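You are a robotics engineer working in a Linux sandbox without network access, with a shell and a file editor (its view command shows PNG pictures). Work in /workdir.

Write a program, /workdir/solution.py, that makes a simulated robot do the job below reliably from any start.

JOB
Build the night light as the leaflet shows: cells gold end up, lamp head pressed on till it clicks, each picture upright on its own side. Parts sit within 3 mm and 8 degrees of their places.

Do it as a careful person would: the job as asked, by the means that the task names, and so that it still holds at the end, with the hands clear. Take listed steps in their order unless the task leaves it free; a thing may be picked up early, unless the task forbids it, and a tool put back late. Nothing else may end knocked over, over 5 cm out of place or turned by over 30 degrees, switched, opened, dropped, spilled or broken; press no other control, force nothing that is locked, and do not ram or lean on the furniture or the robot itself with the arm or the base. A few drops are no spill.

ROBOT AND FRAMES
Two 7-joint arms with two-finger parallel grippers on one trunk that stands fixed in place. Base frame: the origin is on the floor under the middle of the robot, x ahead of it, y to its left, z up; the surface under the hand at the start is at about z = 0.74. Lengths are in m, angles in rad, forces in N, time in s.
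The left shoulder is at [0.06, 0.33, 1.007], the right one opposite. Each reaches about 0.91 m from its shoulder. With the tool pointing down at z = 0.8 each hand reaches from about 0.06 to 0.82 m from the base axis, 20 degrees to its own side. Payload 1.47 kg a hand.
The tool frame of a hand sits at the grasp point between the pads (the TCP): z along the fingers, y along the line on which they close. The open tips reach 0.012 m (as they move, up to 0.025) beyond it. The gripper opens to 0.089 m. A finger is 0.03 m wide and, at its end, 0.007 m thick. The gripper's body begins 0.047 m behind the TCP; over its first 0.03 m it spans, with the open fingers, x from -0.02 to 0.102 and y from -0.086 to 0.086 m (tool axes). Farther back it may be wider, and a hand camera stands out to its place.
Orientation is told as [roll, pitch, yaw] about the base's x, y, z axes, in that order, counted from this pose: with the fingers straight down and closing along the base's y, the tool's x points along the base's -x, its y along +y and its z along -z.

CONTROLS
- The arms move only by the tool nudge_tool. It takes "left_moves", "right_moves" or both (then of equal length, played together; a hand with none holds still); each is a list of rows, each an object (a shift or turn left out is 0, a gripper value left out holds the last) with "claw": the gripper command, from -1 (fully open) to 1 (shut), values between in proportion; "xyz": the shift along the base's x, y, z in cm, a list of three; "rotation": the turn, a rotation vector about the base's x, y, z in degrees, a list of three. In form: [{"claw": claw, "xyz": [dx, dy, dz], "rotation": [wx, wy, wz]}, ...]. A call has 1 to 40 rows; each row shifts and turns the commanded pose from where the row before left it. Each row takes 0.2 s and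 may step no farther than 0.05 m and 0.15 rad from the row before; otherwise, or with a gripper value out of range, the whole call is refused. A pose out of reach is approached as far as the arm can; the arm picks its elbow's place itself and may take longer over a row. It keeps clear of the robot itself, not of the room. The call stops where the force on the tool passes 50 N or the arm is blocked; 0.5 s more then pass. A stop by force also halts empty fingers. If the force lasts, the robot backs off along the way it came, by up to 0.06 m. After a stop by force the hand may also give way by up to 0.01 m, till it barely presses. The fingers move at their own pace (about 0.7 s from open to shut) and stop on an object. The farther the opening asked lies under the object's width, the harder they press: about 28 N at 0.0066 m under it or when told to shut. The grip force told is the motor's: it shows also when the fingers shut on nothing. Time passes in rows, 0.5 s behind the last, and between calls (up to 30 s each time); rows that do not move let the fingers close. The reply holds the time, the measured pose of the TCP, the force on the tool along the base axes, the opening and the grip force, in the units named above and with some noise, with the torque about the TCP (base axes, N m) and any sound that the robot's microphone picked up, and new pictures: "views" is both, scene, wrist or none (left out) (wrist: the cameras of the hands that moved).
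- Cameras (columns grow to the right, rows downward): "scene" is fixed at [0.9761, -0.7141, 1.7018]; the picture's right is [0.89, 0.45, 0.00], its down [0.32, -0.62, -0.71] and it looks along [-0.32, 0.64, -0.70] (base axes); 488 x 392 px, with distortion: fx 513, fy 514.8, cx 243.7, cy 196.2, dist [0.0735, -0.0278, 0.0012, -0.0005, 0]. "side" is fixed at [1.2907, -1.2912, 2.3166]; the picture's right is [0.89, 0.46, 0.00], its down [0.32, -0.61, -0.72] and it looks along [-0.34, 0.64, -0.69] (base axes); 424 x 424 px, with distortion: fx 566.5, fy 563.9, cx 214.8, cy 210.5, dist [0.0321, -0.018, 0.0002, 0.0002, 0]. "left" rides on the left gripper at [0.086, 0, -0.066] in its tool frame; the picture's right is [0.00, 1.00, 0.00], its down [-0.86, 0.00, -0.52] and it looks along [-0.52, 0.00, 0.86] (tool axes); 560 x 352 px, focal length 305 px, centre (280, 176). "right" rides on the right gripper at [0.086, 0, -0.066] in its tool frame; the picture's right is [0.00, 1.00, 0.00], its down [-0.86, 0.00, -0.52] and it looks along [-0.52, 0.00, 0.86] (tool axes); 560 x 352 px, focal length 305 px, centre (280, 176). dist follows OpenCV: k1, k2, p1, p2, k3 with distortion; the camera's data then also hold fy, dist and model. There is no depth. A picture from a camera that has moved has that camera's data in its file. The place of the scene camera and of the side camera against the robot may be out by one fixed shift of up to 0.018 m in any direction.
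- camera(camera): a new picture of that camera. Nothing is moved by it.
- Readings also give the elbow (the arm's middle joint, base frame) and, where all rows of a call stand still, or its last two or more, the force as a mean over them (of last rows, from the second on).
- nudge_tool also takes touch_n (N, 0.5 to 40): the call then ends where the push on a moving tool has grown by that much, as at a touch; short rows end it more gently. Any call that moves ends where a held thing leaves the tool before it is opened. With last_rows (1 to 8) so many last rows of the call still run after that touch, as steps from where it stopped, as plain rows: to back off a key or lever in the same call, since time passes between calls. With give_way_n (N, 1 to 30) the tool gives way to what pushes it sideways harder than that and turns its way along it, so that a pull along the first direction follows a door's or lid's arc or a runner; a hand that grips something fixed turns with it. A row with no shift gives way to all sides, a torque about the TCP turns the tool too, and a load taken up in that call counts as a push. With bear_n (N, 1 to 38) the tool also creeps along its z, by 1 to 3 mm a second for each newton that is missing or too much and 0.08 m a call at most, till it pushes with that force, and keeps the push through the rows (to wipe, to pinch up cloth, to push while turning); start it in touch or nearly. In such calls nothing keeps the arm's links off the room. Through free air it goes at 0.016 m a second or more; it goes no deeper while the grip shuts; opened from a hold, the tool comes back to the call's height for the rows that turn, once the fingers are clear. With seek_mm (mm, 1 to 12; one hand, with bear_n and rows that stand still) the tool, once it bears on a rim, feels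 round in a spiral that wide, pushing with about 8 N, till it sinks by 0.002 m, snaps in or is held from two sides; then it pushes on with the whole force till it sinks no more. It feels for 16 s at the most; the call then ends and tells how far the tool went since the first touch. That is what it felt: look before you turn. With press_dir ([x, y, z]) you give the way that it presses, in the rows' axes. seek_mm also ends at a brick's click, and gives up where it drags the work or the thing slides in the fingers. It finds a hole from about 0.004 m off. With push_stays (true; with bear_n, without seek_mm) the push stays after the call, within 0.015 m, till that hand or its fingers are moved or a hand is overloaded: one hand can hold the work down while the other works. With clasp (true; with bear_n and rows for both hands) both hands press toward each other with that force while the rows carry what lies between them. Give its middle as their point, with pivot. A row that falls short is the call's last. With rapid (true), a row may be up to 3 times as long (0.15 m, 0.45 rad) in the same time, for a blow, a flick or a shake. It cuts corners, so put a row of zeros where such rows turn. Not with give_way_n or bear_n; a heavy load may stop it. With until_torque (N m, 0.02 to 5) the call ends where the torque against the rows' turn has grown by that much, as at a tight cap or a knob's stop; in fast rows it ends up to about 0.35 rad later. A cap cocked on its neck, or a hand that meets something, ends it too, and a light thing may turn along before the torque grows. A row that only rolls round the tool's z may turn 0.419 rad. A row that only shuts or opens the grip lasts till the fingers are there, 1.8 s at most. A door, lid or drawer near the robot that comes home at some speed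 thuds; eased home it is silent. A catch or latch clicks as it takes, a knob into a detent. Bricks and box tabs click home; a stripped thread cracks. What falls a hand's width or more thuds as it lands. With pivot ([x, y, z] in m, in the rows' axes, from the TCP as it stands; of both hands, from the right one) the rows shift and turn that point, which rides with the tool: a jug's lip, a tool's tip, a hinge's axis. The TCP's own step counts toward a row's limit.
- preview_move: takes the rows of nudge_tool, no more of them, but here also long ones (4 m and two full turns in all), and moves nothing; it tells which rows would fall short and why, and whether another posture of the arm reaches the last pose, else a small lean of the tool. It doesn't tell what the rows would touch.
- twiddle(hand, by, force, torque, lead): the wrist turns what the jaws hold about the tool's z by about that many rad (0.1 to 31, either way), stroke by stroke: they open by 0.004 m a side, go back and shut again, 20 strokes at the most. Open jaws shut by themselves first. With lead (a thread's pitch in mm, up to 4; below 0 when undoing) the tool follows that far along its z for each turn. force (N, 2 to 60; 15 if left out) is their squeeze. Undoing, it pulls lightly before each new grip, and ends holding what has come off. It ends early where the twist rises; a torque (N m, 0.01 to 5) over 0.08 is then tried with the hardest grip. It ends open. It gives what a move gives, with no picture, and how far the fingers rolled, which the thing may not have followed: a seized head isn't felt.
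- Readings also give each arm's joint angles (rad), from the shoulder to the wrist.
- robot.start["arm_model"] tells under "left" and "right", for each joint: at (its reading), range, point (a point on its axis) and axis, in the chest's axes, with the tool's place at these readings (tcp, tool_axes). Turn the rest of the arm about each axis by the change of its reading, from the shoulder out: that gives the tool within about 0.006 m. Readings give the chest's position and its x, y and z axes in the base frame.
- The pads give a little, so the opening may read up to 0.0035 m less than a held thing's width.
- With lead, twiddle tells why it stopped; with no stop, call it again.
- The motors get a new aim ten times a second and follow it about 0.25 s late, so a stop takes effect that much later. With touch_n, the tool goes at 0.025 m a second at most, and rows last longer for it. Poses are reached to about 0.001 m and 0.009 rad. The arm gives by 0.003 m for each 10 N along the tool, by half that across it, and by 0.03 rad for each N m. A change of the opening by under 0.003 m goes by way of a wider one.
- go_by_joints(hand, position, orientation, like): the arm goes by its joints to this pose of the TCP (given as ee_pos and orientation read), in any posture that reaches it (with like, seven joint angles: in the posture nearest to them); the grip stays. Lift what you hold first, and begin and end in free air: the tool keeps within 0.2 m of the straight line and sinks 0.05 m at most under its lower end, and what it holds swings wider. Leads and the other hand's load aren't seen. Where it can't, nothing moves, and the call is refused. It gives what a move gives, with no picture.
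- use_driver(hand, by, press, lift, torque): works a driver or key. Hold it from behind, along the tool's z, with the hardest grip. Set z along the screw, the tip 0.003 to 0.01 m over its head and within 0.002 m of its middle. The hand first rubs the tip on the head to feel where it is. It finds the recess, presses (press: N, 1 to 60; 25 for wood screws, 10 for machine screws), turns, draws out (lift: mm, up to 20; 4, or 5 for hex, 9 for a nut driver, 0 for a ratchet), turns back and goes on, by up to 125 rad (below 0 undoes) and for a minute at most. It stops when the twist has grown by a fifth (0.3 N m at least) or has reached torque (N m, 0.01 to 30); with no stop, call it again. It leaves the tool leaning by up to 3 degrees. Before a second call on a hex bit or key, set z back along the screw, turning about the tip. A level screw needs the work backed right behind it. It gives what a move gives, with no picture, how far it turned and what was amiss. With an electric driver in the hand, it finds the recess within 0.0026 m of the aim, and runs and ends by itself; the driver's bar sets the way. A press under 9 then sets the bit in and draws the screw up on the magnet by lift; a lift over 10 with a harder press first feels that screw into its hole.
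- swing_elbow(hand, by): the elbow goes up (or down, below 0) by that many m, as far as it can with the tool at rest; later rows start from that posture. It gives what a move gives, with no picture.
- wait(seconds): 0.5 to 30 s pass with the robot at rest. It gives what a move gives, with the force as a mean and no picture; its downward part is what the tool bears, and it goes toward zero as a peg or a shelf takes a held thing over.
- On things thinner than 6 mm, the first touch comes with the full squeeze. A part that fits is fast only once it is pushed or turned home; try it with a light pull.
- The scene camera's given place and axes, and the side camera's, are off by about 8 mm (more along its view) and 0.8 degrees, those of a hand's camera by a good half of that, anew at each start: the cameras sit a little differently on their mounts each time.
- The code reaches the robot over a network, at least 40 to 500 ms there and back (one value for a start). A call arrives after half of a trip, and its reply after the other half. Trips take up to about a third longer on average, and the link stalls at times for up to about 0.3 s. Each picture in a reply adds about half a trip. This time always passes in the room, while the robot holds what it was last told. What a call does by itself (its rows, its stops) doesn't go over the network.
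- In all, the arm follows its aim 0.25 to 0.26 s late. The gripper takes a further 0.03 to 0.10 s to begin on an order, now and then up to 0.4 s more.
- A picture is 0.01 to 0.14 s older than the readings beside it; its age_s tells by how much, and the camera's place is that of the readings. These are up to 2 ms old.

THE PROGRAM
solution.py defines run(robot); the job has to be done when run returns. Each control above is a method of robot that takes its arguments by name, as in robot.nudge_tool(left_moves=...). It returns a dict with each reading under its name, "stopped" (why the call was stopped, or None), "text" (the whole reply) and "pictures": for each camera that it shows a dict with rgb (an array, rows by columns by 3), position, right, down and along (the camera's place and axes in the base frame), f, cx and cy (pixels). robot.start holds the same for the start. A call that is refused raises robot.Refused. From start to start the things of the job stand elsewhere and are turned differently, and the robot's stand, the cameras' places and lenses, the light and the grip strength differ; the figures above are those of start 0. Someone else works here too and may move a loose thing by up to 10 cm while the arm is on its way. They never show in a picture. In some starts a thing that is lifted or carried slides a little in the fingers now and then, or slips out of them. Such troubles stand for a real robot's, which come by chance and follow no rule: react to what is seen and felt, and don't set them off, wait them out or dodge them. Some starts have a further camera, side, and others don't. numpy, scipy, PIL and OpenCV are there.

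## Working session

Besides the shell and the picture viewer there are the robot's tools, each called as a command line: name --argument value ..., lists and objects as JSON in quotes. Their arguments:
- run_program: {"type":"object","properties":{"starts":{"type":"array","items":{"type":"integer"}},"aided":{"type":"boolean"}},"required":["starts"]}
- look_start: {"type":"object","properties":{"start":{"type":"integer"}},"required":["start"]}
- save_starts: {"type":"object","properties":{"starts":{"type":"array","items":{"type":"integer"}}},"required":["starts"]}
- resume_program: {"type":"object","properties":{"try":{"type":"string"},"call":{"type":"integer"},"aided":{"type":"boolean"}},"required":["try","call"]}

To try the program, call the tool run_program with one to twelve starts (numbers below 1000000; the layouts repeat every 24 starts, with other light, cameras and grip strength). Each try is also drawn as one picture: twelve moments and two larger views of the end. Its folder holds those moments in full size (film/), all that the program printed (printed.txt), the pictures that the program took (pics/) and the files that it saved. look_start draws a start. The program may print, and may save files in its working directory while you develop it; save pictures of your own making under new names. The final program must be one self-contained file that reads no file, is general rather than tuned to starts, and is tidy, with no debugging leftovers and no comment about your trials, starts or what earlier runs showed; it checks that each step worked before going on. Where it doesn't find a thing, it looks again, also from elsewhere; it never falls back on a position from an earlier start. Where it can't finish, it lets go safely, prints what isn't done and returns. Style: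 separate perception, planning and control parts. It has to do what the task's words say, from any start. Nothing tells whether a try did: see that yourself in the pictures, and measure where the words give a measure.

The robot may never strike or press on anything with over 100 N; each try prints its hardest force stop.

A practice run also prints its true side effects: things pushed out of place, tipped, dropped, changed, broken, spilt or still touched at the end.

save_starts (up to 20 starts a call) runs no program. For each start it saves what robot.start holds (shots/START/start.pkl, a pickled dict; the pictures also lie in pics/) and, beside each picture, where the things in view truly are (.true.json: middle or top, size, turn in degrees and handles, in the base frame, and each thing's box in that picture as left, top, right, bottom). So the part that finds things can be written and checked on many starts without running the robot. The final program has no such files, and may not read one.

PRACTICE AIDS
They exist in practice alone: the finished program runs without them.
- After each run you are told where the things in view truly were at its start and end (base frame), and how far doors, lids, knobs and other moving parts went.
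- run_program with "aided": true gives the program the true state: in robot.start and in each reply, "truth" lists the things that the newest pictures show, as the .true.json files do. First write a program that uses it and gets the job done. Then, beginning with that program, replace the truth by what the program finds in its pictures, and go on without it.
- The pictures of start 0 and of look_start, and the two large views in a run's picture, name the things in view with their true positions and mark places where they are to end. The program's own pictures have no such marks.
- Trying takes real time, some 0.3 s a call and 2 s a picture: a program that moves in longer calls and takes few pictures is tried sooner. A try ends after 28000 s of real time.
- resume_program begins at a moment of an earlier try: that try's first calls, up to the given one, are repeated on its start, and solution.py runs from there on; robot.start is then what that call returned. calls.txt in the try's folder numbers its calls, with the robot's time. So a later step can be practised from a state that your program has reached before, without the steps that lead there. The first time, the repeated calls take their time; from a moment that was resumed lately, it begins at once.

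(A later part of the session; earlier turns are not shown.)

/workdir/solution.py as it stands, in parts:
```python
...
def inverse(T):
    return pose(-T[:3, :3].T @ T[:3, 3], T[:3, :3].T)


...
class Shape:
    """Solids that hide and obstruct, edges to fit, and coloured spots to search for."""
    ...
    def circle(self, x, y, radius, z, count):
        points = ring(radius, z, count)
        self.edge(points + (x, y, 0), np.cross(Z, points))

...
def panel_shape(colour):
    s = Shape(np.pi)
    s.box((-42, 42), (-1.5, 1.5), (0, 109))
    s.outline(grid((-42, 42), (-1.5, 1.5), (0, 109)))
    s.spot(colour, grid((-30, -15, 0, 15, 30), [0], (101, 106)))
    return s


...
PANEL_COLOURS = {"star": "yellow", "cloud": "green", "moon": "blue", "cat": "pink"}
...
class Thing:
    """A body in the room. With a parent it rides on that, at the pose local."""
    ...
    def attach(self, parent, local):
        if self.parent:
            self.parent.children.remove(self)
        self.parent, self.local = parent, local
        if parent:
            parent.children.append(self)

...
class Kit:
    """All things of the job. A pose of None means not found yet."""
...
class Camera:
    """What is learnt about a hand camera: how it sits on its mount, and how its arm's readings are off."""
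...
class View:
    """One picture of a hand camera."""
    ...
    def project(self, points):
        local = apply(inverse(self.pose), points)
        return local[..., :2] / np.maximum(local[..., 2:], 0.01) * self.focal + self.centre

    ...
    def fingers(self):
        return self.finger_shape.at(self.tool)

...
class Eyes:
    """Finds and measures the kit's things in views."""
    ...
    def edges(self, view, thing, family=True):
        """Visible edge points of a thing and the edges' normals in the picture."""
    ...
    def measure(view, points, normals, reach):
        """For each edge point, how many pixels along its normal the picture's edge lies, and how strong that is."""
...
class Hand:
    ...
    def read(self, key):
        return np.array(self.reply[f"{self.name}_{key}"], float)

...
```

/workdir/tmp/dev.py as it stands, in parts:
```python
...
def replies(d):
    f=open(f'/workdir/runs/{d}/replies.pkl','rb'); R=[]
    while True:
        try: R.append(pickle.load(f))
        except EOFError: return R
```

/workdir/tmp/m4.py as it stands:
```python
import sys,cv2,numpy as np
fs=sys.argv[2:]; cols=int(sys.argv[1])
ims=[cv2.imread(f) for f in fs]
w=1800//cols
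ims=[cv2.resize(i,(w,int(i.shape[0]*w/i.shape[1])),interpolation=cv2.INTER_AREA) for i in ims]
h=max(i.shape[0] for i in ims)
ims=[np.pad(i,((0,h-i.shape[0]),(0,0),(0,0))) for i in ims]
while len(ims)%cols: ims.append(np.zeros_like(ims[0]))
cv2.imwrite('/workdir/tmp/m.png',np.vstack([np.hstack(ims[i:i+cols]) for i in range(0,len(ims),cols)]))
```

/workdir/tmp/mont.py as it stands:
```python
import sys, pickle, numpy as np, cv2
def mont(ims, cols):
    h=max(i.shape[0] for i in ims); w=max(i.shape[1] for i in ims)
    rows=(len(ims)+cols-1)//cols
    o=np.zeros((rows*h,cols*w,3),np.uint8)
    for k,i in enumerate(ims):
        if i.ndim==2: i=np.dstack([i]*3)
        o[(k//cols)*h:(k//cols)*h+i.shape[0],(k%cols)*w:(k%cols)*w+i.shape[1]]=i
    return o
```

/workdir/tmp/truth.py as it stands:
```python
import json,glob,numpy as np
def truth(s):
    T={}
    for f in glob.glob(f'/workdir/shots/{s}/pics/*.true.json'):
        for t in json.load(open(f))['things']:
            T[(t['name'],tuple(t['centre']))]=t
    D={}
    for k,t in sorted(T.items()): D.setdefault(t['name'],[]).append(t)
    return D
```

View /workdir/tmp/m.png

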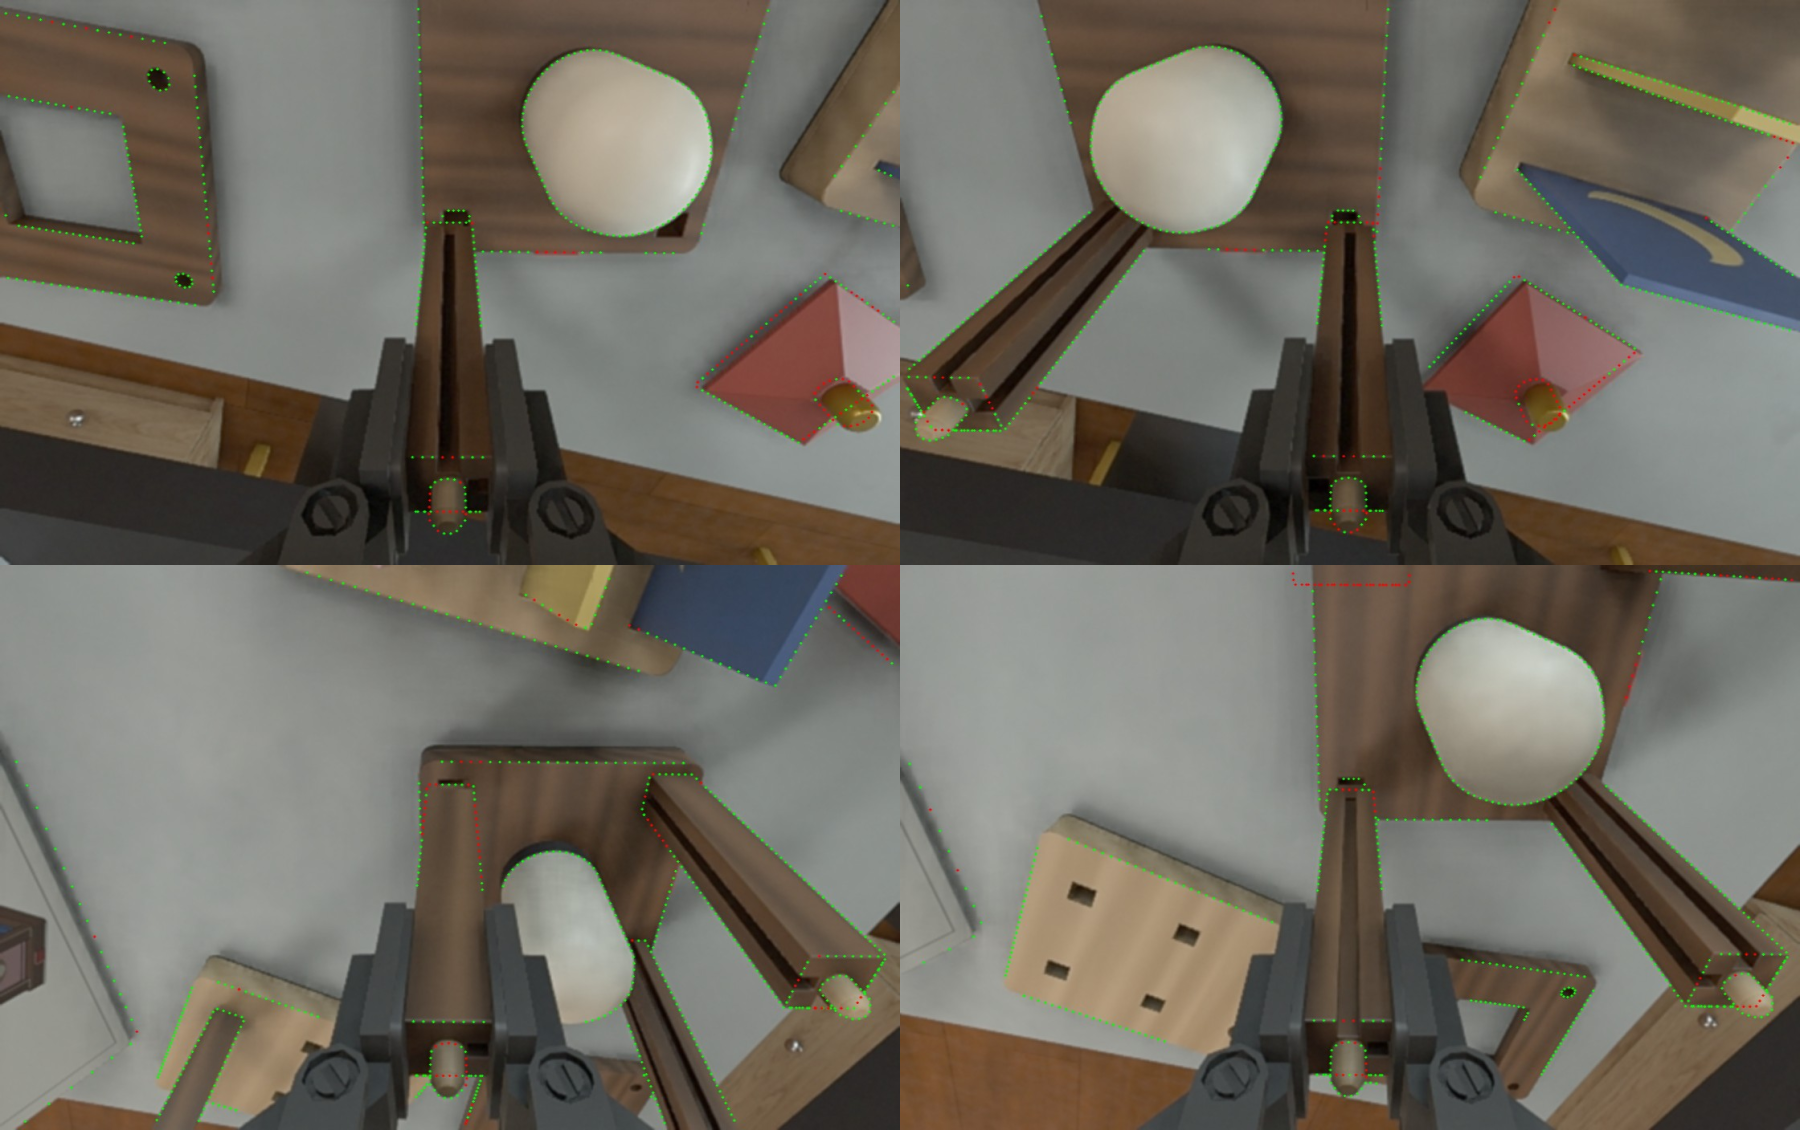

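```bash
cd /workdir && for s in 0 2 20; do echo "#### $s"; awk '/== post/{c=1} /== .*panel/{c=0} c' runs/011_start$s/log.txt | awk '/in hand/{p=1} /\(0.3258\)/{p=0} p' | grep -v "shown\|bear\|pull" | cut -c1-150 | sed 's/stopped in row/STOP/; s/(left hand).*//; s/(right hand).*//; s/g 0.01[0-9]*//; s/  */ /g' | grep -v "^ #[0-9]* . 1r .*\] -> " ; done
```

```text
#### 0
in hand [-0.5712 -0.1356 0.1216] [-0.1344 0.098 -0.0008] (0.48 86)
 hover err [ 0.52 0.21 20.51] [-0.1606 -0.0431 -0.1098]
 #101 l 10r [ 0. 0. -13.5] {'touch_n': 9} -> [527.8 -7.4 872.2] F [ 0.9 -1.7 1.8] t 207.5 
 down [0.52 1.25 7.31]
 #102 l 10r [ 0. 0. -11.3] {'touch_n': 9} -> [528.1 -7.7 872.2] F [ 0.8 -1.2 2.2] STOP 6 
 down [0.53 1.06 7.31]
 #104 l 2r [0. 0. 5.] -> [531.3 -9.4 871.8] F [0.7 0. 9.6] t 212.5 
 #105 l 3r [ 0. 0. -2.9] -> [531.4 -9.9 871.8] F [ 0. 0.8 16.4] t 213.8 
 #106 l 2r [0. 0. 0.] -> [531.4 -9.9 871.8] F [-0.6 0.8 16.1] t 214.9 
 #107 l 9r [ 0. 0. -9.9] {'touch_n': 9} -> [531.7 -10.4 862.6] F [-1.2 0. 17.8] t 217.5 
 down [ 5.31 -2.09 -2.28]
in hand [-0.2878 -0.3912 -0.3159] [-0.0975 0.5668 -0.0052] (0.5884 84)
 hover err [-0.43 0.42 20.71] [ 0.0438 -0.2553 0.115 ]
 #124 l 10r [ 0. 0. -13.7] {'touch_n': 9} -> [615.7 -43.7 879.4] F [-0.6 0.1 0. ] STOP 10 
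 down [-0.23 0.1 14.51]
 MISS
 #125 l 1r [0. 0. 0.] {'views': 'wrist'} -> [614.2 -43.1 879.3] F [0.3 0.4 0.5] t 249.4 
 #126 l 2r [0. 0. 5.] -> [614.6 -43.9 883. ] F [ 0.6 -0.9 -0.4] t 250.8 
 #131 l 7r [ 0. 0. -10.] {'touch_n': 9} -> [617.9 -43.4 872.7] F [-0.1 -2.4 1.3] t 256.8 
 down [ 2.25 -0.16 7.8 ]
 #132 l 10r [ 0. 0. -11.8] {'touch_n': 9} -> [618.1 -43.7 866.4] F [-2.4 0.4 8.6] t 259.5 
 down [2.4 0.01 1.5 ]
 #134 l 2r [0. 0. 5.] -> [621.2 -44.8 866.1] F [-1.6 0.2 14.3] t 262.4 
 #135 l 3r [0. 0. 2.8] -> [621.1 -44.6 866.2] F [ 0.3 -1.4 10.3] t 263.7 
 #136 l 2r [0. 0. 0.] -> [621.1 -44.6 866.2] F [ 1. -1.1 10. ] t 264.9 
 #137 l 4r [ 0. 0. -4.3] {'touch_n': 9} -> [621.2 -44.6 866.1] F [-1.7 -0.6 14.7] t 266.4 
 down [ 6.8 -1.61 1.19]
in hand [-0.0942 -0.7422 0.3275] [ 0.055 0.0972 -0.0406] (0.6742 86)
 hover err [ 0.42 -1.36 20.57] [-0.114 0.1864 0.0026]
 #160 l 10r [ 0. 0. -13.6] {'touch_n': 9} -> [648.8 43.6 872.1] F [0.9 1.9 0.6] t 300.8 
 down [-0.15 -0.63 7.47]
 #161 l 10r [ 0. 0. -11.5] {'touch_n': 9} -> [649.4 43. 864.3] F [-1.6 3. 5.5] t 303.6 
 down [ 0.5512 -1.2689 -0.3306]
in hand [-0.3918 0.1713 0.439 ] [-0.1589 -0.0312 0.0675] (0.7298 88)
 hover err [-0.39 -0.3 21.46] [0.0874 0.1361 0.0666]
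 #176 l 10r [ 0. 0. -14.5] {'touch_n': 9} -> [561. 79.3 872.3] F [-0.2 -0.9 -0.2] t 330.6 
 down [-0.34 1.05 6.66]
 #177 l 9r [ 0. 0. -10.7] {'touch_n': 9} -> [561.2 78.4 865.3] F [-1.5 0.5 6.9] t 333.1 
 down [-0.4961 0.9725 -0.3408]
#### 2
in hand [0.2195 0.0109 0.2545] [0.0131 0.4882 0.0013] (0.7835 88)
 hover err [ 0.64 -0.27 21.13] [ 0.1691 -0.2491 0.0729]
 #97 l 10r [ 0. 0. -14.1] {'touch_n': 9} -> [486.1 11. 876.1] F [-2.1 0.9 7.2] t 223.8 
 down [ 1.55 -1.26 11.62]
 #98 l 2r [ 0. 0. -6.6] {'touch_n': 9} -> [485.5 11.7 865.5] F [-0.4 -1.1 -0.2] t 225.3 
 down [ 1.0839 -0.7197 1.0251]
 #99 l 5r [ 0. 0. -5.] {'touch_n': 9} -> [486.4 10.8 864.4] F [0.5 0.8 0.2] STOP 5 
 down [ 1.85 -1.46 -0.08]
 #101 l 2r [0. 0. 5.] -> [487.1 9.4 862.1] F [ 0.1 -0.1 10.1] t 231.2 
 #102 l 7r [0. 0. 6.4] -> [485.9 10.6 861.9] F [ 1.6 -1.7 2.5] t 233.7 
 #103 l 2r [0. 0. 0.] -> [485.7 10.7 861.8] F [ 0.9 -0.8 2.5] t 235.2 
 #104 l 1r [ 0. 0. -0.3] {'touch_n': 9} -> [485. 11.3 861.6] F [ 1. -1.5 3.3] t 236.4 
 down [ 0.81 -1.07 -2.87]
in hand [-0.2499 0.4125 0.2453] [0.0313 0.2715 0.0328] (0.7117 89)
 hover err [ 0.51 0.11 20.84] [ 0.2851 -0.1166 0.0913]
 #121 l 10r [ 0. 0. -13.8] {'touch_n': 9} -> [545.8 -60.9 869.8] F [-0.2 -0.1 0.4] t 271 
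 down [ 0.57 -0.53 6.24]
 #122 l 9r [ 0. 0. -10.2] {'touch_n': 9} -> [546.1 -61.3 863.2] F [-0.5 2.5 4.9] t 273.8 
 down [ 0.7272 -0.9129 -0.3632]
 #124 l 2r [0. 0. 5.] -> [546.7 -61.8 856.8] F [-0.8 2.7 8.9] t 277.3 
 #125 l 11r [ 0. 0. 10.8] -> [545.8 -61.5 861.8] F [ 1. 0.8 -0.1] t 280.6 
 #126 l 2r [0. 0. 0.] -> [545.8 -61.6 861.8] F [0.5 0.9 0. ] t 282 
 #127 l 2r [ 0. 0. -1.2] {'touch_n': 9} -> [545.9 -61.5 860.8] F [ 0. 0.3 -0.8] t 283.4 
 down [ 0.82 -1.14 -2.76]
in hand [-0.0664 0.1896 0.1545] [0.0516 0.1092 0.031 ] (0.7445 88)
 hover err [ 0.24 0.58 21.53] [0.06 0.2056 0.1068]
 #144 l 10r [ 0. 0. -14.5] {'touch_n': 9} -> [619.8 -0.7 877. ] F [-0.6 -0.1 6.4] t 318 
 down [ 1.38 0.82 12.03]
 #145 l 2r [ 0. 0. -7.] {'touch_n': 9} -> [618.5 -0.5 863.5] F [0.3 0.3 0.6] STOP 2 
 down [-0.06 1.18 -1.47]
 #146 l 3r [ 0. 0. -2.5] {'touch_n': 9} -> [618.9 -0.8 863.5] F [-2. 0.7 3.4] t 321.5 
 down [ 0.27 0.97 -1.47]
in hand [-0.0371 -0.2336 0.2604] [-0.0666 -0.194 -0.0045] (0.7408 87)
 hover err [-0.12 0.06 21.02] [-0.1544 -0.1581 0.1373]
 #162 l 10r [ 0. 0. -14.] {'touch_n': 9} -> [556.8 71.9 872.9] F [-0.5 -0.2 0.2] t 355.5 
 down [0.18 0.26 7.72]
 #163 l 10r [ 0. 0. -11.7] {'touch_n': 9} -> [556.6 71.5 864.9] F [-2.1 1.8 7.4] t 358.5 
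 down [-0.2301 0.1007 -0.2808]
#### 20
in hand [-0.0762 -0.3966 0.2779] [-0.0454 -0.2002 -0.0076] (0.7941 89)
 hover err [-0.07 0.19 20.89] [-0.169 0.1486 0.1483]
 #95 r 10r [ 0. 0. -13.9] {'touch_n': 9} -> [583.8 11.3 873.3] F [-0.6 -0.2 -0.2] t 176.3 
 down [0.03 0.29 6.99]
 #96 r 10r [ 0. 0. -11.] {'touch_n': 9} -> [584. 11.9 866.2] F [-1.6 -2.9 6.1] t 178.9 
 down [ 0.2454 0.5596 -0.1117]
 #98 r 2r [0. 0. 5.] -> [587.3 12.8 865.7] F [ 1.3 -0.3 12.4] t 181.4 
 #99 r 5r [0. 0. 4.6] -> [586.3 12.6 865.7] F [ 0.1 -0.8 6.3] t 183 
 #100 r 2r [0. 0. 0.] -> [586.3 12.6 865.7] F [ 1.2 -0.5 6.9] t 183.9 
 #101 r 2r [ 0. 0. -2.4] {'touch_n': 9} -> [586.7 12.8 865.7] F [-0.5 -1.8 9.9] t 184.9 
 down [ 3.7 1.87 -0.61]
in hand [-0.1021 -0.0987 0.3536] [ 0.0547 -0.0345 -0.0607] (0.8636 84)
 hover err [-0.08 -0.5 21.39] [ 0.0041 -0.2072 -0.0785]
 #116 r 10r [ 0. 0. -14.4] {'touch_n': 9} -> [615.9 -77.7 873. ] F [-0.6 -0.4 -0.4] t 209.8 
 down [ 0.63 -0.18 6.48]
 #117 r 9r [ 0. 0. -10.5] {'touch_n': 9} -> [616. -77.5 866.1] F [-2. -2.3 6.1] t 212.1 
 down [ 0.4514 0.1388 -0.4215]
 #119 r 2r [0. 0. 5.] -> [619.5 -76.4 865.5] F [ 1.4 -0.1 11.5] t 214.6 
 #120 r 5r [0. 0. 4.9] -> [618.1 -76.9 865.3] F [1.7 1.2 6.4] t 216.2 
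 #121 r 2r [0. 0. 0.] -> [618. -76.9 865.3] F [1.4 0.6 6. ] t 217.1 
 #122 r 2r [ 0. 0. -1.9] {'touch_n': 9} -> [618. -76.7 865.3] F [ 0.5 -0.2 7.7] t 218.1 
 down [ 5.05 2.17 -1.13]
in hand [-0.41 0.2283 0.1327] [ 0.0361 -0.0691 -0.0024] (0.8552 67)
 hover err [ 0.25 -0.38 20.73] [-0.0879 0.0999 -0.1649]
 #141 l 10r [ 0. 0. -13.7] {'touch_n': 9} -> [704.2 -38.1 870.5] F [ 0.4 -0.6 0.9] t 250.1 
 down [0.16 0.38 7.03]
 #142 l 10r [ 0. 0. -11.] {'touch_n': 9} -> [704.3 -38.1 863.4] F [-0.6 1.4 3. ] t 252.6 
 down [ 0.1888 0.5778 -0.0779]
in hand [ 0.213 -0.8952 -0.0696] [-0.072 1.0597 -0.043 ] (0.6716 86)
 hover err [ 0.51 -0.15 20.93] [ 0.0281 -0.2658 0.0065]
 #159 l 10r [ 0. 0. -13.9] {'touch_n': 9} -> [672.6 46.2 871.7] F [0.2 0.6 0.8] t 277.8 
 down [1.53 0.63 6.83]
 #160 l 10r [ 0. 0. -10.8] {'touch_n': 9} -> [672.7 45.8 864.7] F [-0.3 1.2 6.2] t 280.4 
 down [ 1.55 0.42 -0.17]
```

```bash
cd /workdir && awk '/== post/{c++} c==1' runs/011_start0/log.txt | cut -c1-200 | sed -n '12,50p'; python3 tmp/m4.py 2 runs/011_start0/o011_put.jpg runs/011_start0/o012_after.jpg runs/011_start0/o014_put.jpg runs/011_start0/o015_miss.jpg
```

```text
      #91 l 1r [ 1.4 -0.6  1.5]   -> [479.8 228.4 863.7] F [ 0.3  0.1 -0.2] g 0.0307  t 192.5 
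      #92 l 1r [-0.3  0.7 -0.4]   -> [478.8 228.  863.2] F [-0.3  0.5  0.5] g 0.0307  t 193.5 
      #93 l 1r [ 0.4  0.9 -0. ]   -> [479.3 229.7 863.5] F [ 0.6 -0.1 -1.2] g 0.0307  t 194.6 
      #94 l 1r [0 0 0] (1)  -> [479.3 229.6 863.5] F [-0.   0.4 -0.1] g 0.0179  t 195.7 
gripped 0.0179 [  0.2    0.1  105.16] [  0.     0.   104.82]
      #95 l 5r [ 0.  0. 24.]   -> [480.2 230.5 886.7] F [-0.5 -0.2 -0.1] g 0.0179  t 197.4 
      #96 l 3r [  0.    0.  118.8]   -> [ 481.   233.7 1009.1] F [ 0.   0.4 -0.7] g 0.0179  t 199.2 
      #97 l 0r [0 0 0]  go_by_joints e[-0.3 -1.4  0.6] q[ 0.6   0.35  0.04  1.47 -0.01  1.32  0.27] -> [ 526.4  -10.  1006.1] F [-0.4 -0.8 -0.2] g 0.0179  t 201.1 
      #98 l 4r [   0.3    1.4 -120.6]   -> [527.1  -8.9 886. ] F [-0.6  0.9  0.4] g 0.0179  t 202.6 
      #99 l 1r [0. 0. 0.]  {'views': 'wrist'} -> [527.   -8.9 886. ] F [ 0.4 -0.3 -0.1] g 0.0179  t 203.5 
remeasure base [ 0.1109 -0.1884  0.    ] 0.1766 (0.9925 153) 0.959
in hand [-0.5712 -0.1356  0.1216] [-0.1344  0.098  -0.0008] (0.48 86)
   shown 11 put
      #100 l 1r [ 0.8 -0.5 -0.1]   -> [528.3  -9.2 885.4] F [ 0.3  0.1 -0.3] g 0.0179  t 204.8 
  hover err [ 0.52  0.21 20.51] [-0.1606 -0.0431 -0.1098]
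      #101 l 10r [  0.    0.  -13.5]  {'touch_n': 9} -> [527.8  -7.4 872.2] F [ 0.9 -1.7  1.8] g 0.0179  t 207.5 
  down [0.52 1.25 7.31]
      #102 l 10r [  0.    0.  -11.3]  {'touch_n': 9} -> [528.1  -7.7 872.2] F [ 0.8 -1.2  2.2] g 0.0179 stopped in row 6 (left hand): the force on the tool changed by as much t 209.5 
  down [0.53 1.06 7.31]
      #103 l 5r [0. 0. 0.]  {'bear_n': 20, 'press_dir': [0, 0, -1]} -> [531.5  -9.9 871.8] F [-1.9  1.2 14.6] g 0.0179  t 211.2 
  bear [ 5.11 -1.59  6.92] [-1.92  1.23 14.58] None
      #104 l 2r [0. 0. 5.]   -> [531.3  -9.4 871.8] F [0.7 0.  9.6] g 0.0179  t 212.5 
      #105 l 3r [ 0.   0.  -2.9]   -> [531.4  -9.9 871.8] F [ 0.   0.8 16.4] g 0.0179  t 213.8 
      #106 l 2r [0. 0. 0.]   -> [531.4  -9.9 871.8] F [-0.6  0.8 16.1] g 0.0179  t 214.9 
  pull [ 5.14 -1.53  6.92] [-0.65  0.84 16.08] None
      #107 l 9r [ 0.   0.  -9.9]  {'touch_n': 9} -> [531.7 -10.4 862.6] F [-1.2  0.  17.8] g 0.0179  t 217.5 
  down [ 5.31 -2.09 -2.28]
      #108 l 1r [0 0 0] (0.3258)  -> [531.8 -10.2 862.6] F [0.1 0.1 0.1] g 0.03  t 219.1 
      #109 l 6r [ 0.  0. 40.]   -> [528.3  -6.6 889.5] F [ 0.1 -0.1 -0.1] g 0.03  t 221 
      #110 l 1r [0. 0. 0.]  {'views': 'wrist'} -> [528.2  -6.6 889.2] F [-0.   0.3 -0.3] g 0.03  t 221.9 
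remeasure base [0.4097 0.0282 0.    ] -0.3296 (0.9126 290) 0.8636
placed (0.8375 144)
   shown 12 after
   truth grooved post [ 0.527 -0.009  0.813] -21 0 (0.747 0.879)
   truth grooved post [0.524 0.189 0.812] -42 0 (0.746 0.878)
   truth grooved post [0.516 0.27  0.812] -132 0 (0.746 0.878)
   truth grooved post [0.561 0.231 0.812] 48 0 (0.746 0.878)
   truth post holder [0.502 0.208 0.749] -42 0 (0.74 0.758)
   truth night light base [0.588 0.015 0.759] -21 0 (0.74 0.778)
```

View /workdir/tmp/m.png

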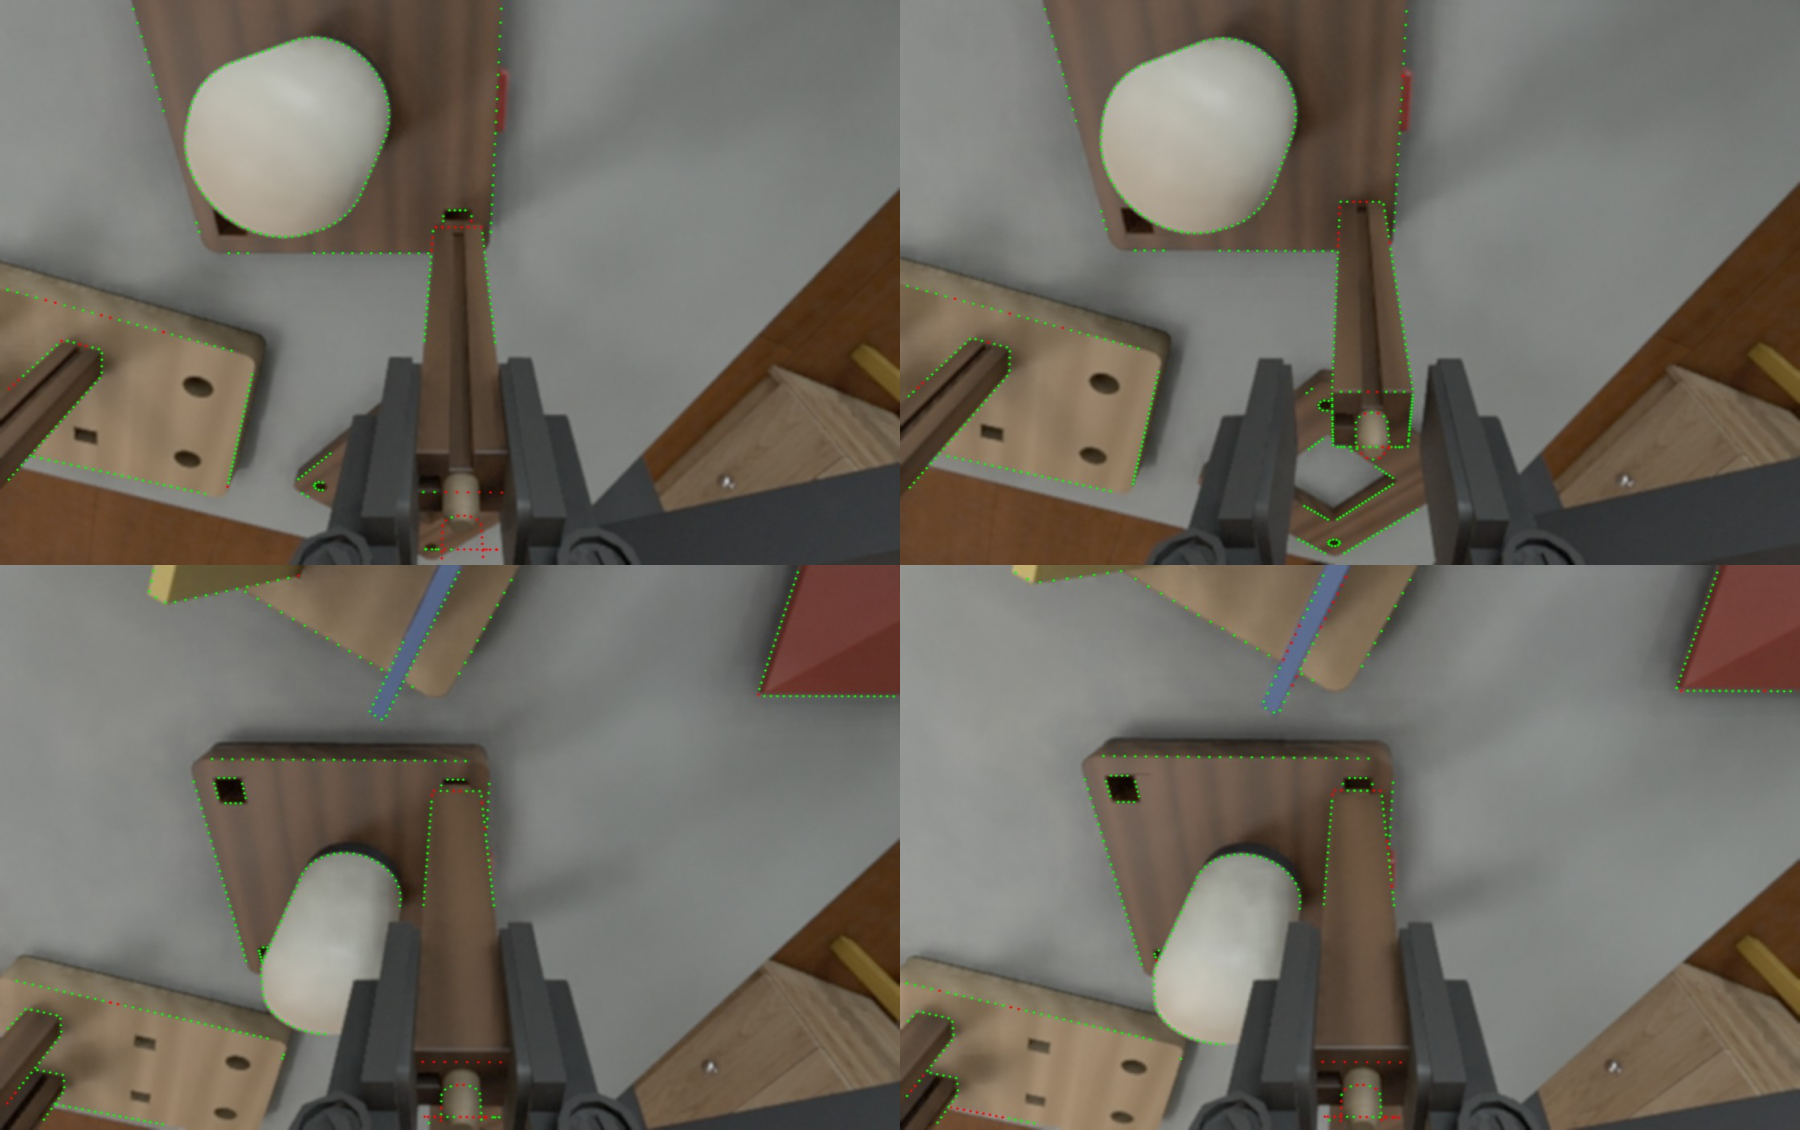

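```bash
cd /workdir && grep -n "==\|in hand\|gripped" runs/011_start0/log.txt | cut -c1-110 | paste - - - | cut -c1-220; python3 tmp/m4.py 3 $(ls runs/011_start0/o*_put.jpg)
```

```text
45:== cell left [  0. -12.   0.] 0.014	57:gripped 0.0144 [ 7.88 -0.11 51.64] [ 7.9   0.   52.03]	64:in hand [-0.0878  0.0199 -0.2229] [-0.0571  0.2567  0.0083] (0.8924 29)
86:== cell right [0. 0. 0.] 0.014	95:gripped 0.0142 [ 6.89 -0.78 53.9 ] [ 7.    0.   52.86]	102:in hand [-0.5654  0.2287 -0.0977] [-0.085   0.0139  0.0125] (1 13)
122:== lamp head right [0. 0. 0.] 0.046	132:gripped 0.0462 [-0.27 -0.15 49.45] [ 0.    0.   49.63]	139:in hand [0.0935 0.0584 0.0549] [-0.0016  0.125   0.0058] (0.9483 85)
157:== post left [  0.   0. 180.] 0.018	172:gripped 0.0179 [  0.2    0.1  105.16] [  0.     0.   104.82]	179:in hand [-0.5712 -0.1356  0.1216] [-0.1344  0.098  -0.0008] (0.48 86)
209:== post left [ 0.  0. 90.] 0.018	218:gripped 0.018 [ -0.18   0.04 105.54] [  0.     0.   104.82]	225:in hand [-0.2878 -0.3912 -0.3159] [-0.0975  0.5668 -0.0052] (0.5884 84)
266:== post left [0. 0. 0.] 0.018	279:gripped 0.0181 [ -0.02   0.85 104.62] [  0.     0.   104.82]	286:in hand [-0.0942 -0.7422  0.3275] [ 0.055   0.0972 -0.0406] (0.6742 86)
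310:== post left [  0.   0. 180.] 0.018	319:gripped 0.0179 [ -0.16  -0.38 105.77] [  0.     0.   104.82]	326:in hand [-0.3918  0.1713  0.439 ] [-0.1589 -0.0312  0.0675] (0.7298 88)
347:== star panel left [ 0. 24.  0.] 0.003	359:gripped 0.0029 [-38.77  -0.45  99.24] [-39.05   0.    99.67]	366:in hand [0.1344 0.0874 0.0044] [ 0.1256  0.0012 -0.0679] (1 47)
388:== cloud panel right [-0. 32. 90.] 0.084	398:gripped 0.0839 [-54.71   0.87  93.93] [-54.05   0.    93.02]	405:in hand [ 0.3817 -0.2863 -0.2235] [ 0.1871 -0.4455  0.0423] (0.9796 110)
424:== moon panel right [ 0. 12.  0.] 0.003	435:gripped 0.0029 [-20.5   -0.18 105.57] [-19.96   0.   105.87]	442:in hand [ 0.1229 -0.0255  0.0036] [-0.1635 -0.1195 -0.2304] (0.9811 53)
465:== cat panel left [ 0. 24.  0.] 0.003	474:gripped 0.0029 [-38.75   0.    99.85] [-39.05   0.    99.67]	480:in hand [-0.111  -0.2671 -0.0039] [ 0.0764 -0.0684 -0.0823] (1 46)
502:== top frame left [  0.   0. 180.] 0.031	513:gripped 0.0293 [-0.13 45.27 26.53] [ 0.   45.5  25.97]	520:in hand [ 0.1355 -0.7854 -0.1043] [-0.0787 -0.0704 -0.0205] (0.9082 98)
547:== roof right [ 0.  0. 45.] 0.0174	558:gripped 0.0002 [-0.52  0.23 56.95] [ 0.    0.   57.33]	565:in hand [0.8042 0.2317 0.1501] [-0.1866 -0.0281  0.0823] (0.3555 136)
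```

View /workdir/tmp/m.png

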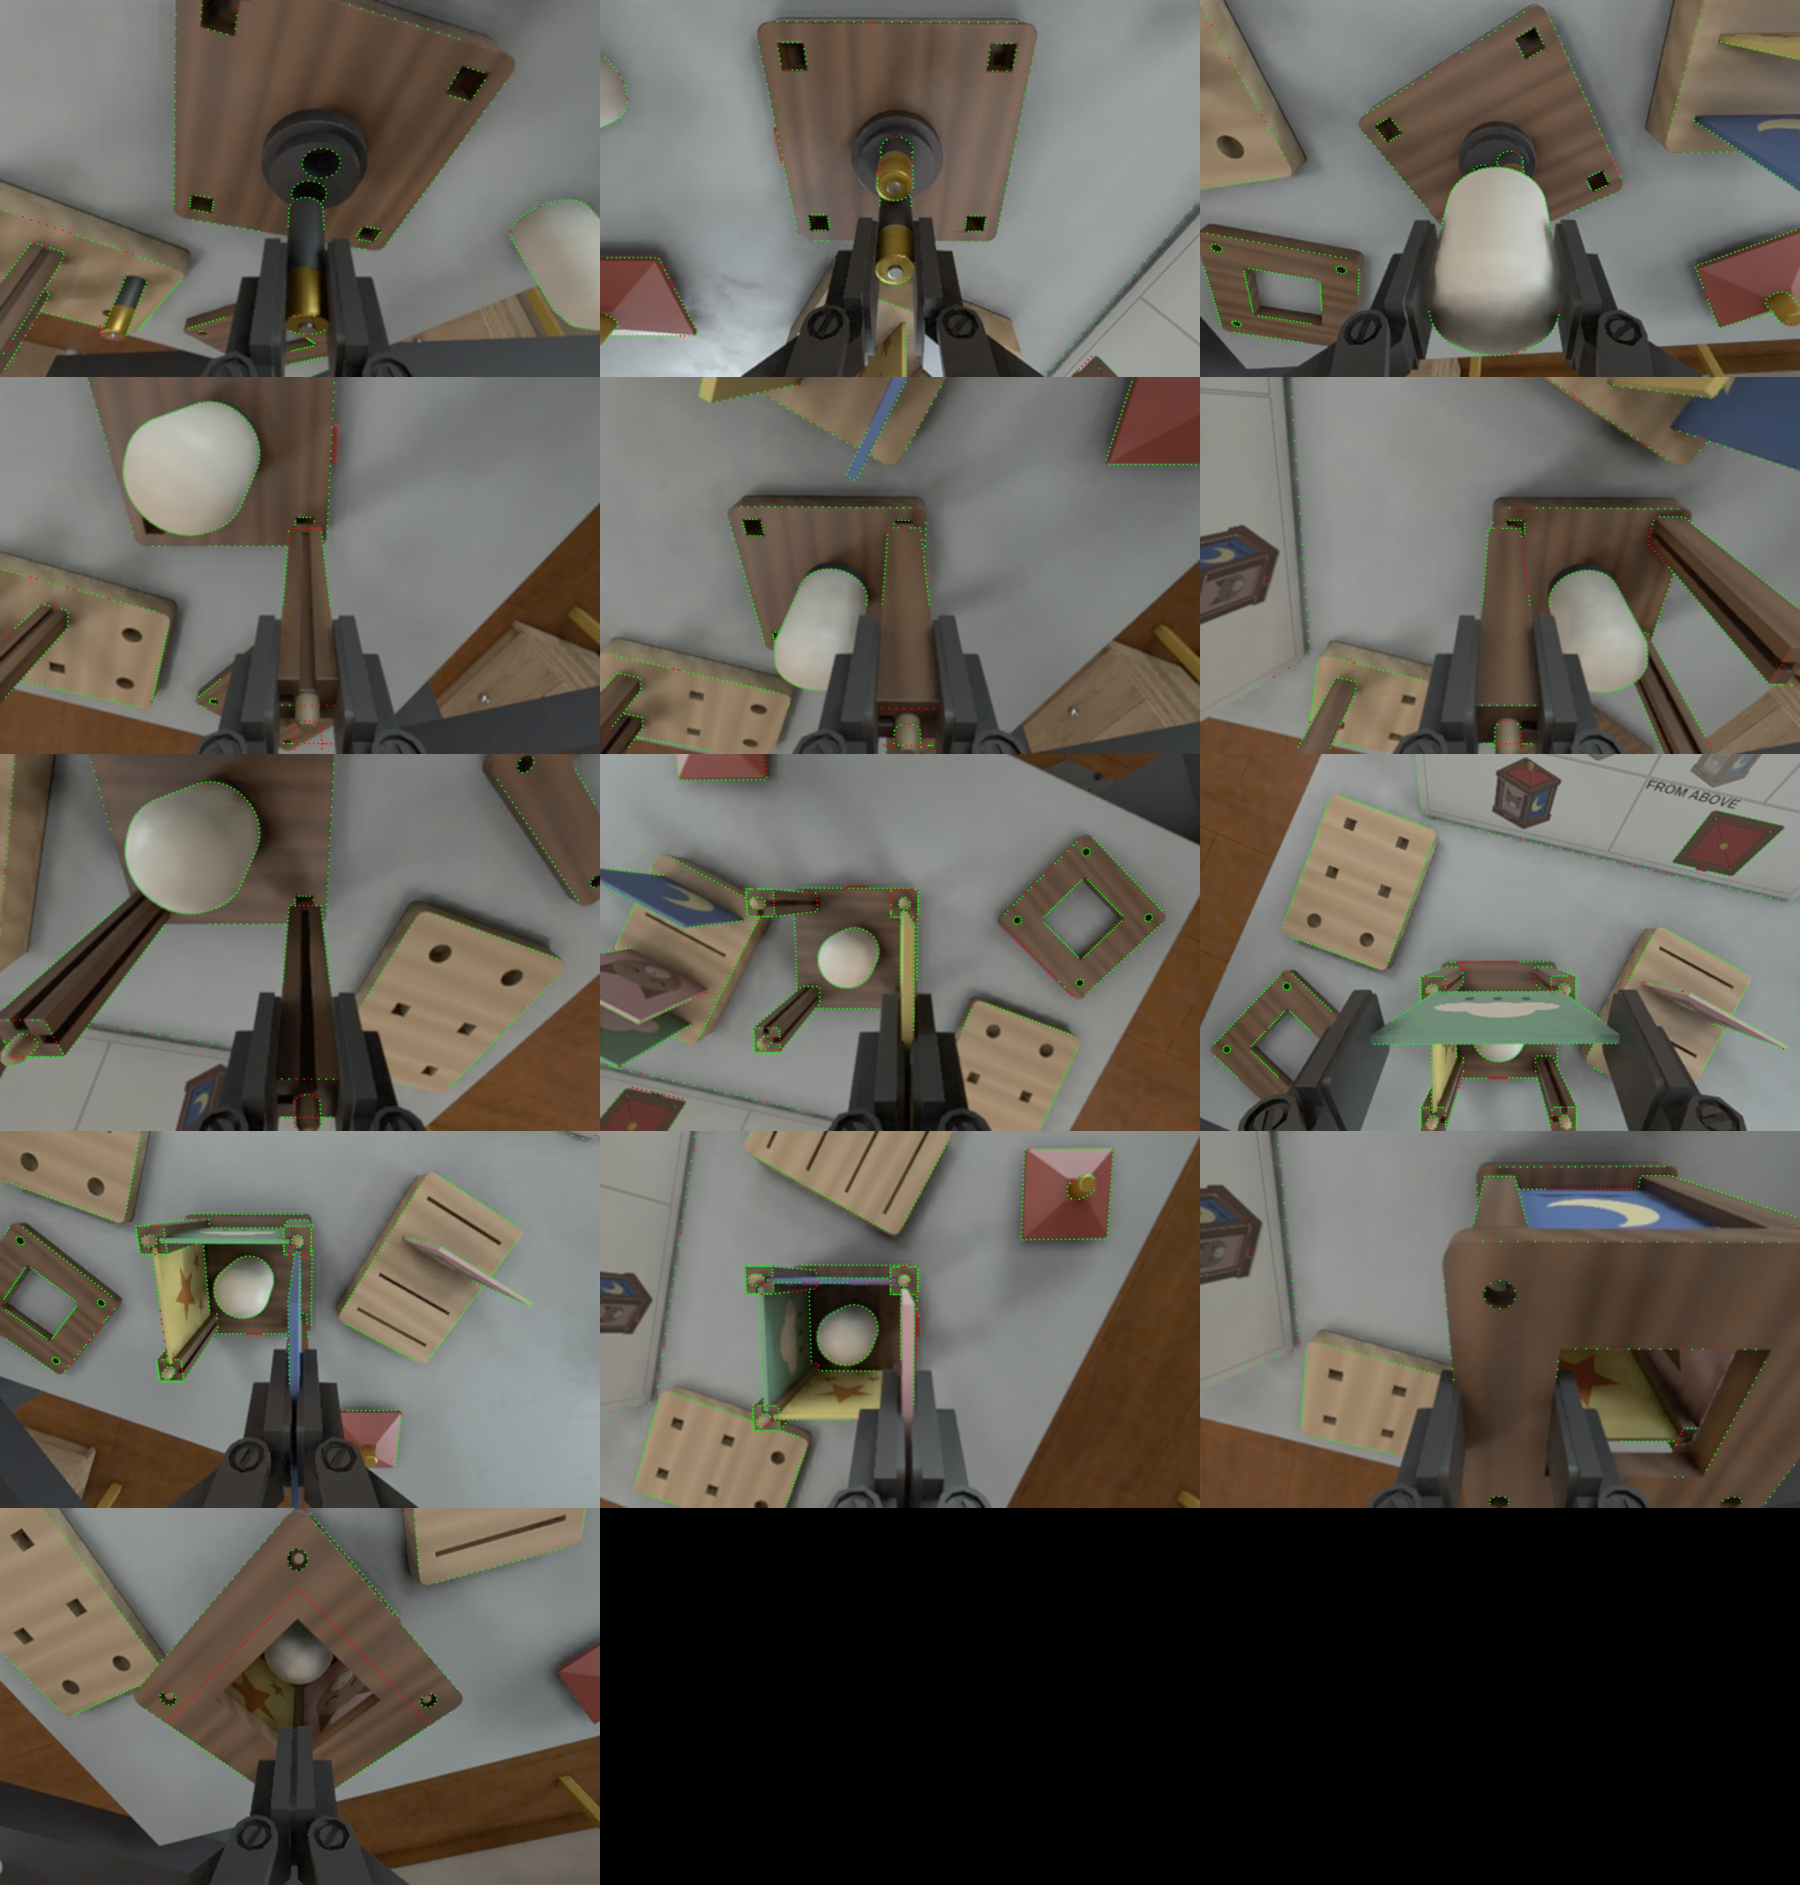

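```bash
cd /workdir
cat > tmp/replay.py <<'E'
"""replays a recorded run with its own solution.py and saves the state at each show()"""
import sys,pickle,os
d=sys.argv[1]; os.makedirs('/tmp/rp'+d,exist_ok=True); os.chdir('/tmp/rp'+d)
f=open(f'/workdir/runs/{d}/replies.pkl','rb'); R=[]
while True:
    try: R.append(pickle.load(f))
    except EOFError: break
G={}; exec(open(f'/workdir/runs/{d}/solution.py').read(),G)
class Rb:
    start=R[0][2]; Refused=KeyError; n=0
    def __getattr__(s,k):
        def call(**kw):
            Rb.n+=1; assert R[Rb.n][0]==k; return R[Rb.n][2]
        return call
S=[]
def show(job,view,name,s=2):
    hand=[h for h in job.hands if h.camera is view.camera][0]; T=job.kit.things
    S.append(dict(name=name,pic=hand.reply['pictures'][hand.name],err=hand.camera.error.copy(),gap=hand.gap,tool=hand.tool,
      things=[(t.name,t.pose,T.index(t.parent) if t.parent in T else 'hand' if t.parent else None) for t in T]))
G['show']=show
G['run'](Rb())
pickle.dump(S,open(f'/workdir/runs/{d}/states.pkl','wb')); print(d,len(S))
E
(python3 tmp/replay.py 011_start0; python3 tmp/replay.py 011_start2) & (python3 tmp/replay.py 011_start7; python3 tmp/replay.py 011_start20); wait
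cat >> tmp/dev.py <<'E'
def states(d):
    return pickle.load(open(f'/workdir/runs/{d}/states.pkl','rb'))
def restore(S):
    kit=Kit(); eyes=Eyes(kit); cam=Camera(); cam.error=S['err'].copy(); cam.calibrated=True
    mount=Thing('hand',Shape(),S['tool']); held=None
    for t,(name,T,p) in zip(kit.things,S['things']):
        t.attach(None,T); t.name=name
        if name.endswith(' panel'): t.shape=panel_shape(PANEL_COLOURS[name.split()[0]])
    for t,(name,T,p) in zip(kit.things,S['things']):
        if p is not None and T is not None:
            P=mount if p=='hand' else kit.things[p]; t.attach(P,inverse(S['tool'] if p=='hand' else S['things'][p][1])@T)
            if p=='hand': held=t
    return kit,eyes,View(S['pic'],cam,S['gap']),held
def zoom(eyes,view,things,box,s=5,dots=True):
    x0,y0,x1,y1=box; M=np.array([[s,0,-s*x0],[0,s,-s*y0]],float)
    im=cv2.warpAffine((255*(np.clip(view.image[:,:,::-1],0,255)/255.)**.55).astype(np.uint8),M,((x1-x0)*s,(y1-y0)*s),flags=cv2.INTER_CUBIC)
    for t in things if dots else []:
        P,n=eyes.edges(view,t,False); sh,st=eyes.measure(view,P,n,2)
        for q,a,b in zip(view.project(P),sh,st): cv2.circle(im,tuple(((q*s+M[:,2])*8).round().astype(int).tolist()),12,(0,255,0) if abs(a)<1.1 and b>.04 else (0,0,255),-1,cv2.LINE_AA,3)
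    return im
def sheet(ims,cols,out='/workdir/tmp/m.png'):
    h=max(i.shape[0] for i in ims); w=max(i.shape[1] for i in ims)
    ims=[np.pad(i,((0,h-i.shape[0]+2),(0,w-i.shape[1]+2),(0,0))) for i in ims]
    while len(ims)%cols: ims.append(np.zeros_like(ims[0]))
    cv2.imwrite(out,np.vstack([np.hstack(ims[i:i+cols]) for i in range(0,len(ims),cols)]))
E
cat > tmp/t11.py <<'E'
exec(open('/workdir/tmp/dev.py').read())
ims=[]
for d in ('011_start2','011_start20'):
    for S in states(d):
        kit,eyes,view,held=restore(S)
        if S['name']=='put' and held.name in ('post','cell'):
            ims.append(zoom(eyes,view,[held],(240,150,320,352),3))
sheet(ims,6)
E
python3 tmp/t11.py
```

```text
011_start7 39
011_start0 40
string>", line 1229, in pick
  File "<string>", line 1060, in trim
  File "<string>", line 1031, in move
  File "<string>", line 1045, in check_arrival
Setback: the right arm fell short: out of reach

011_start20 37
011_start2 41
```

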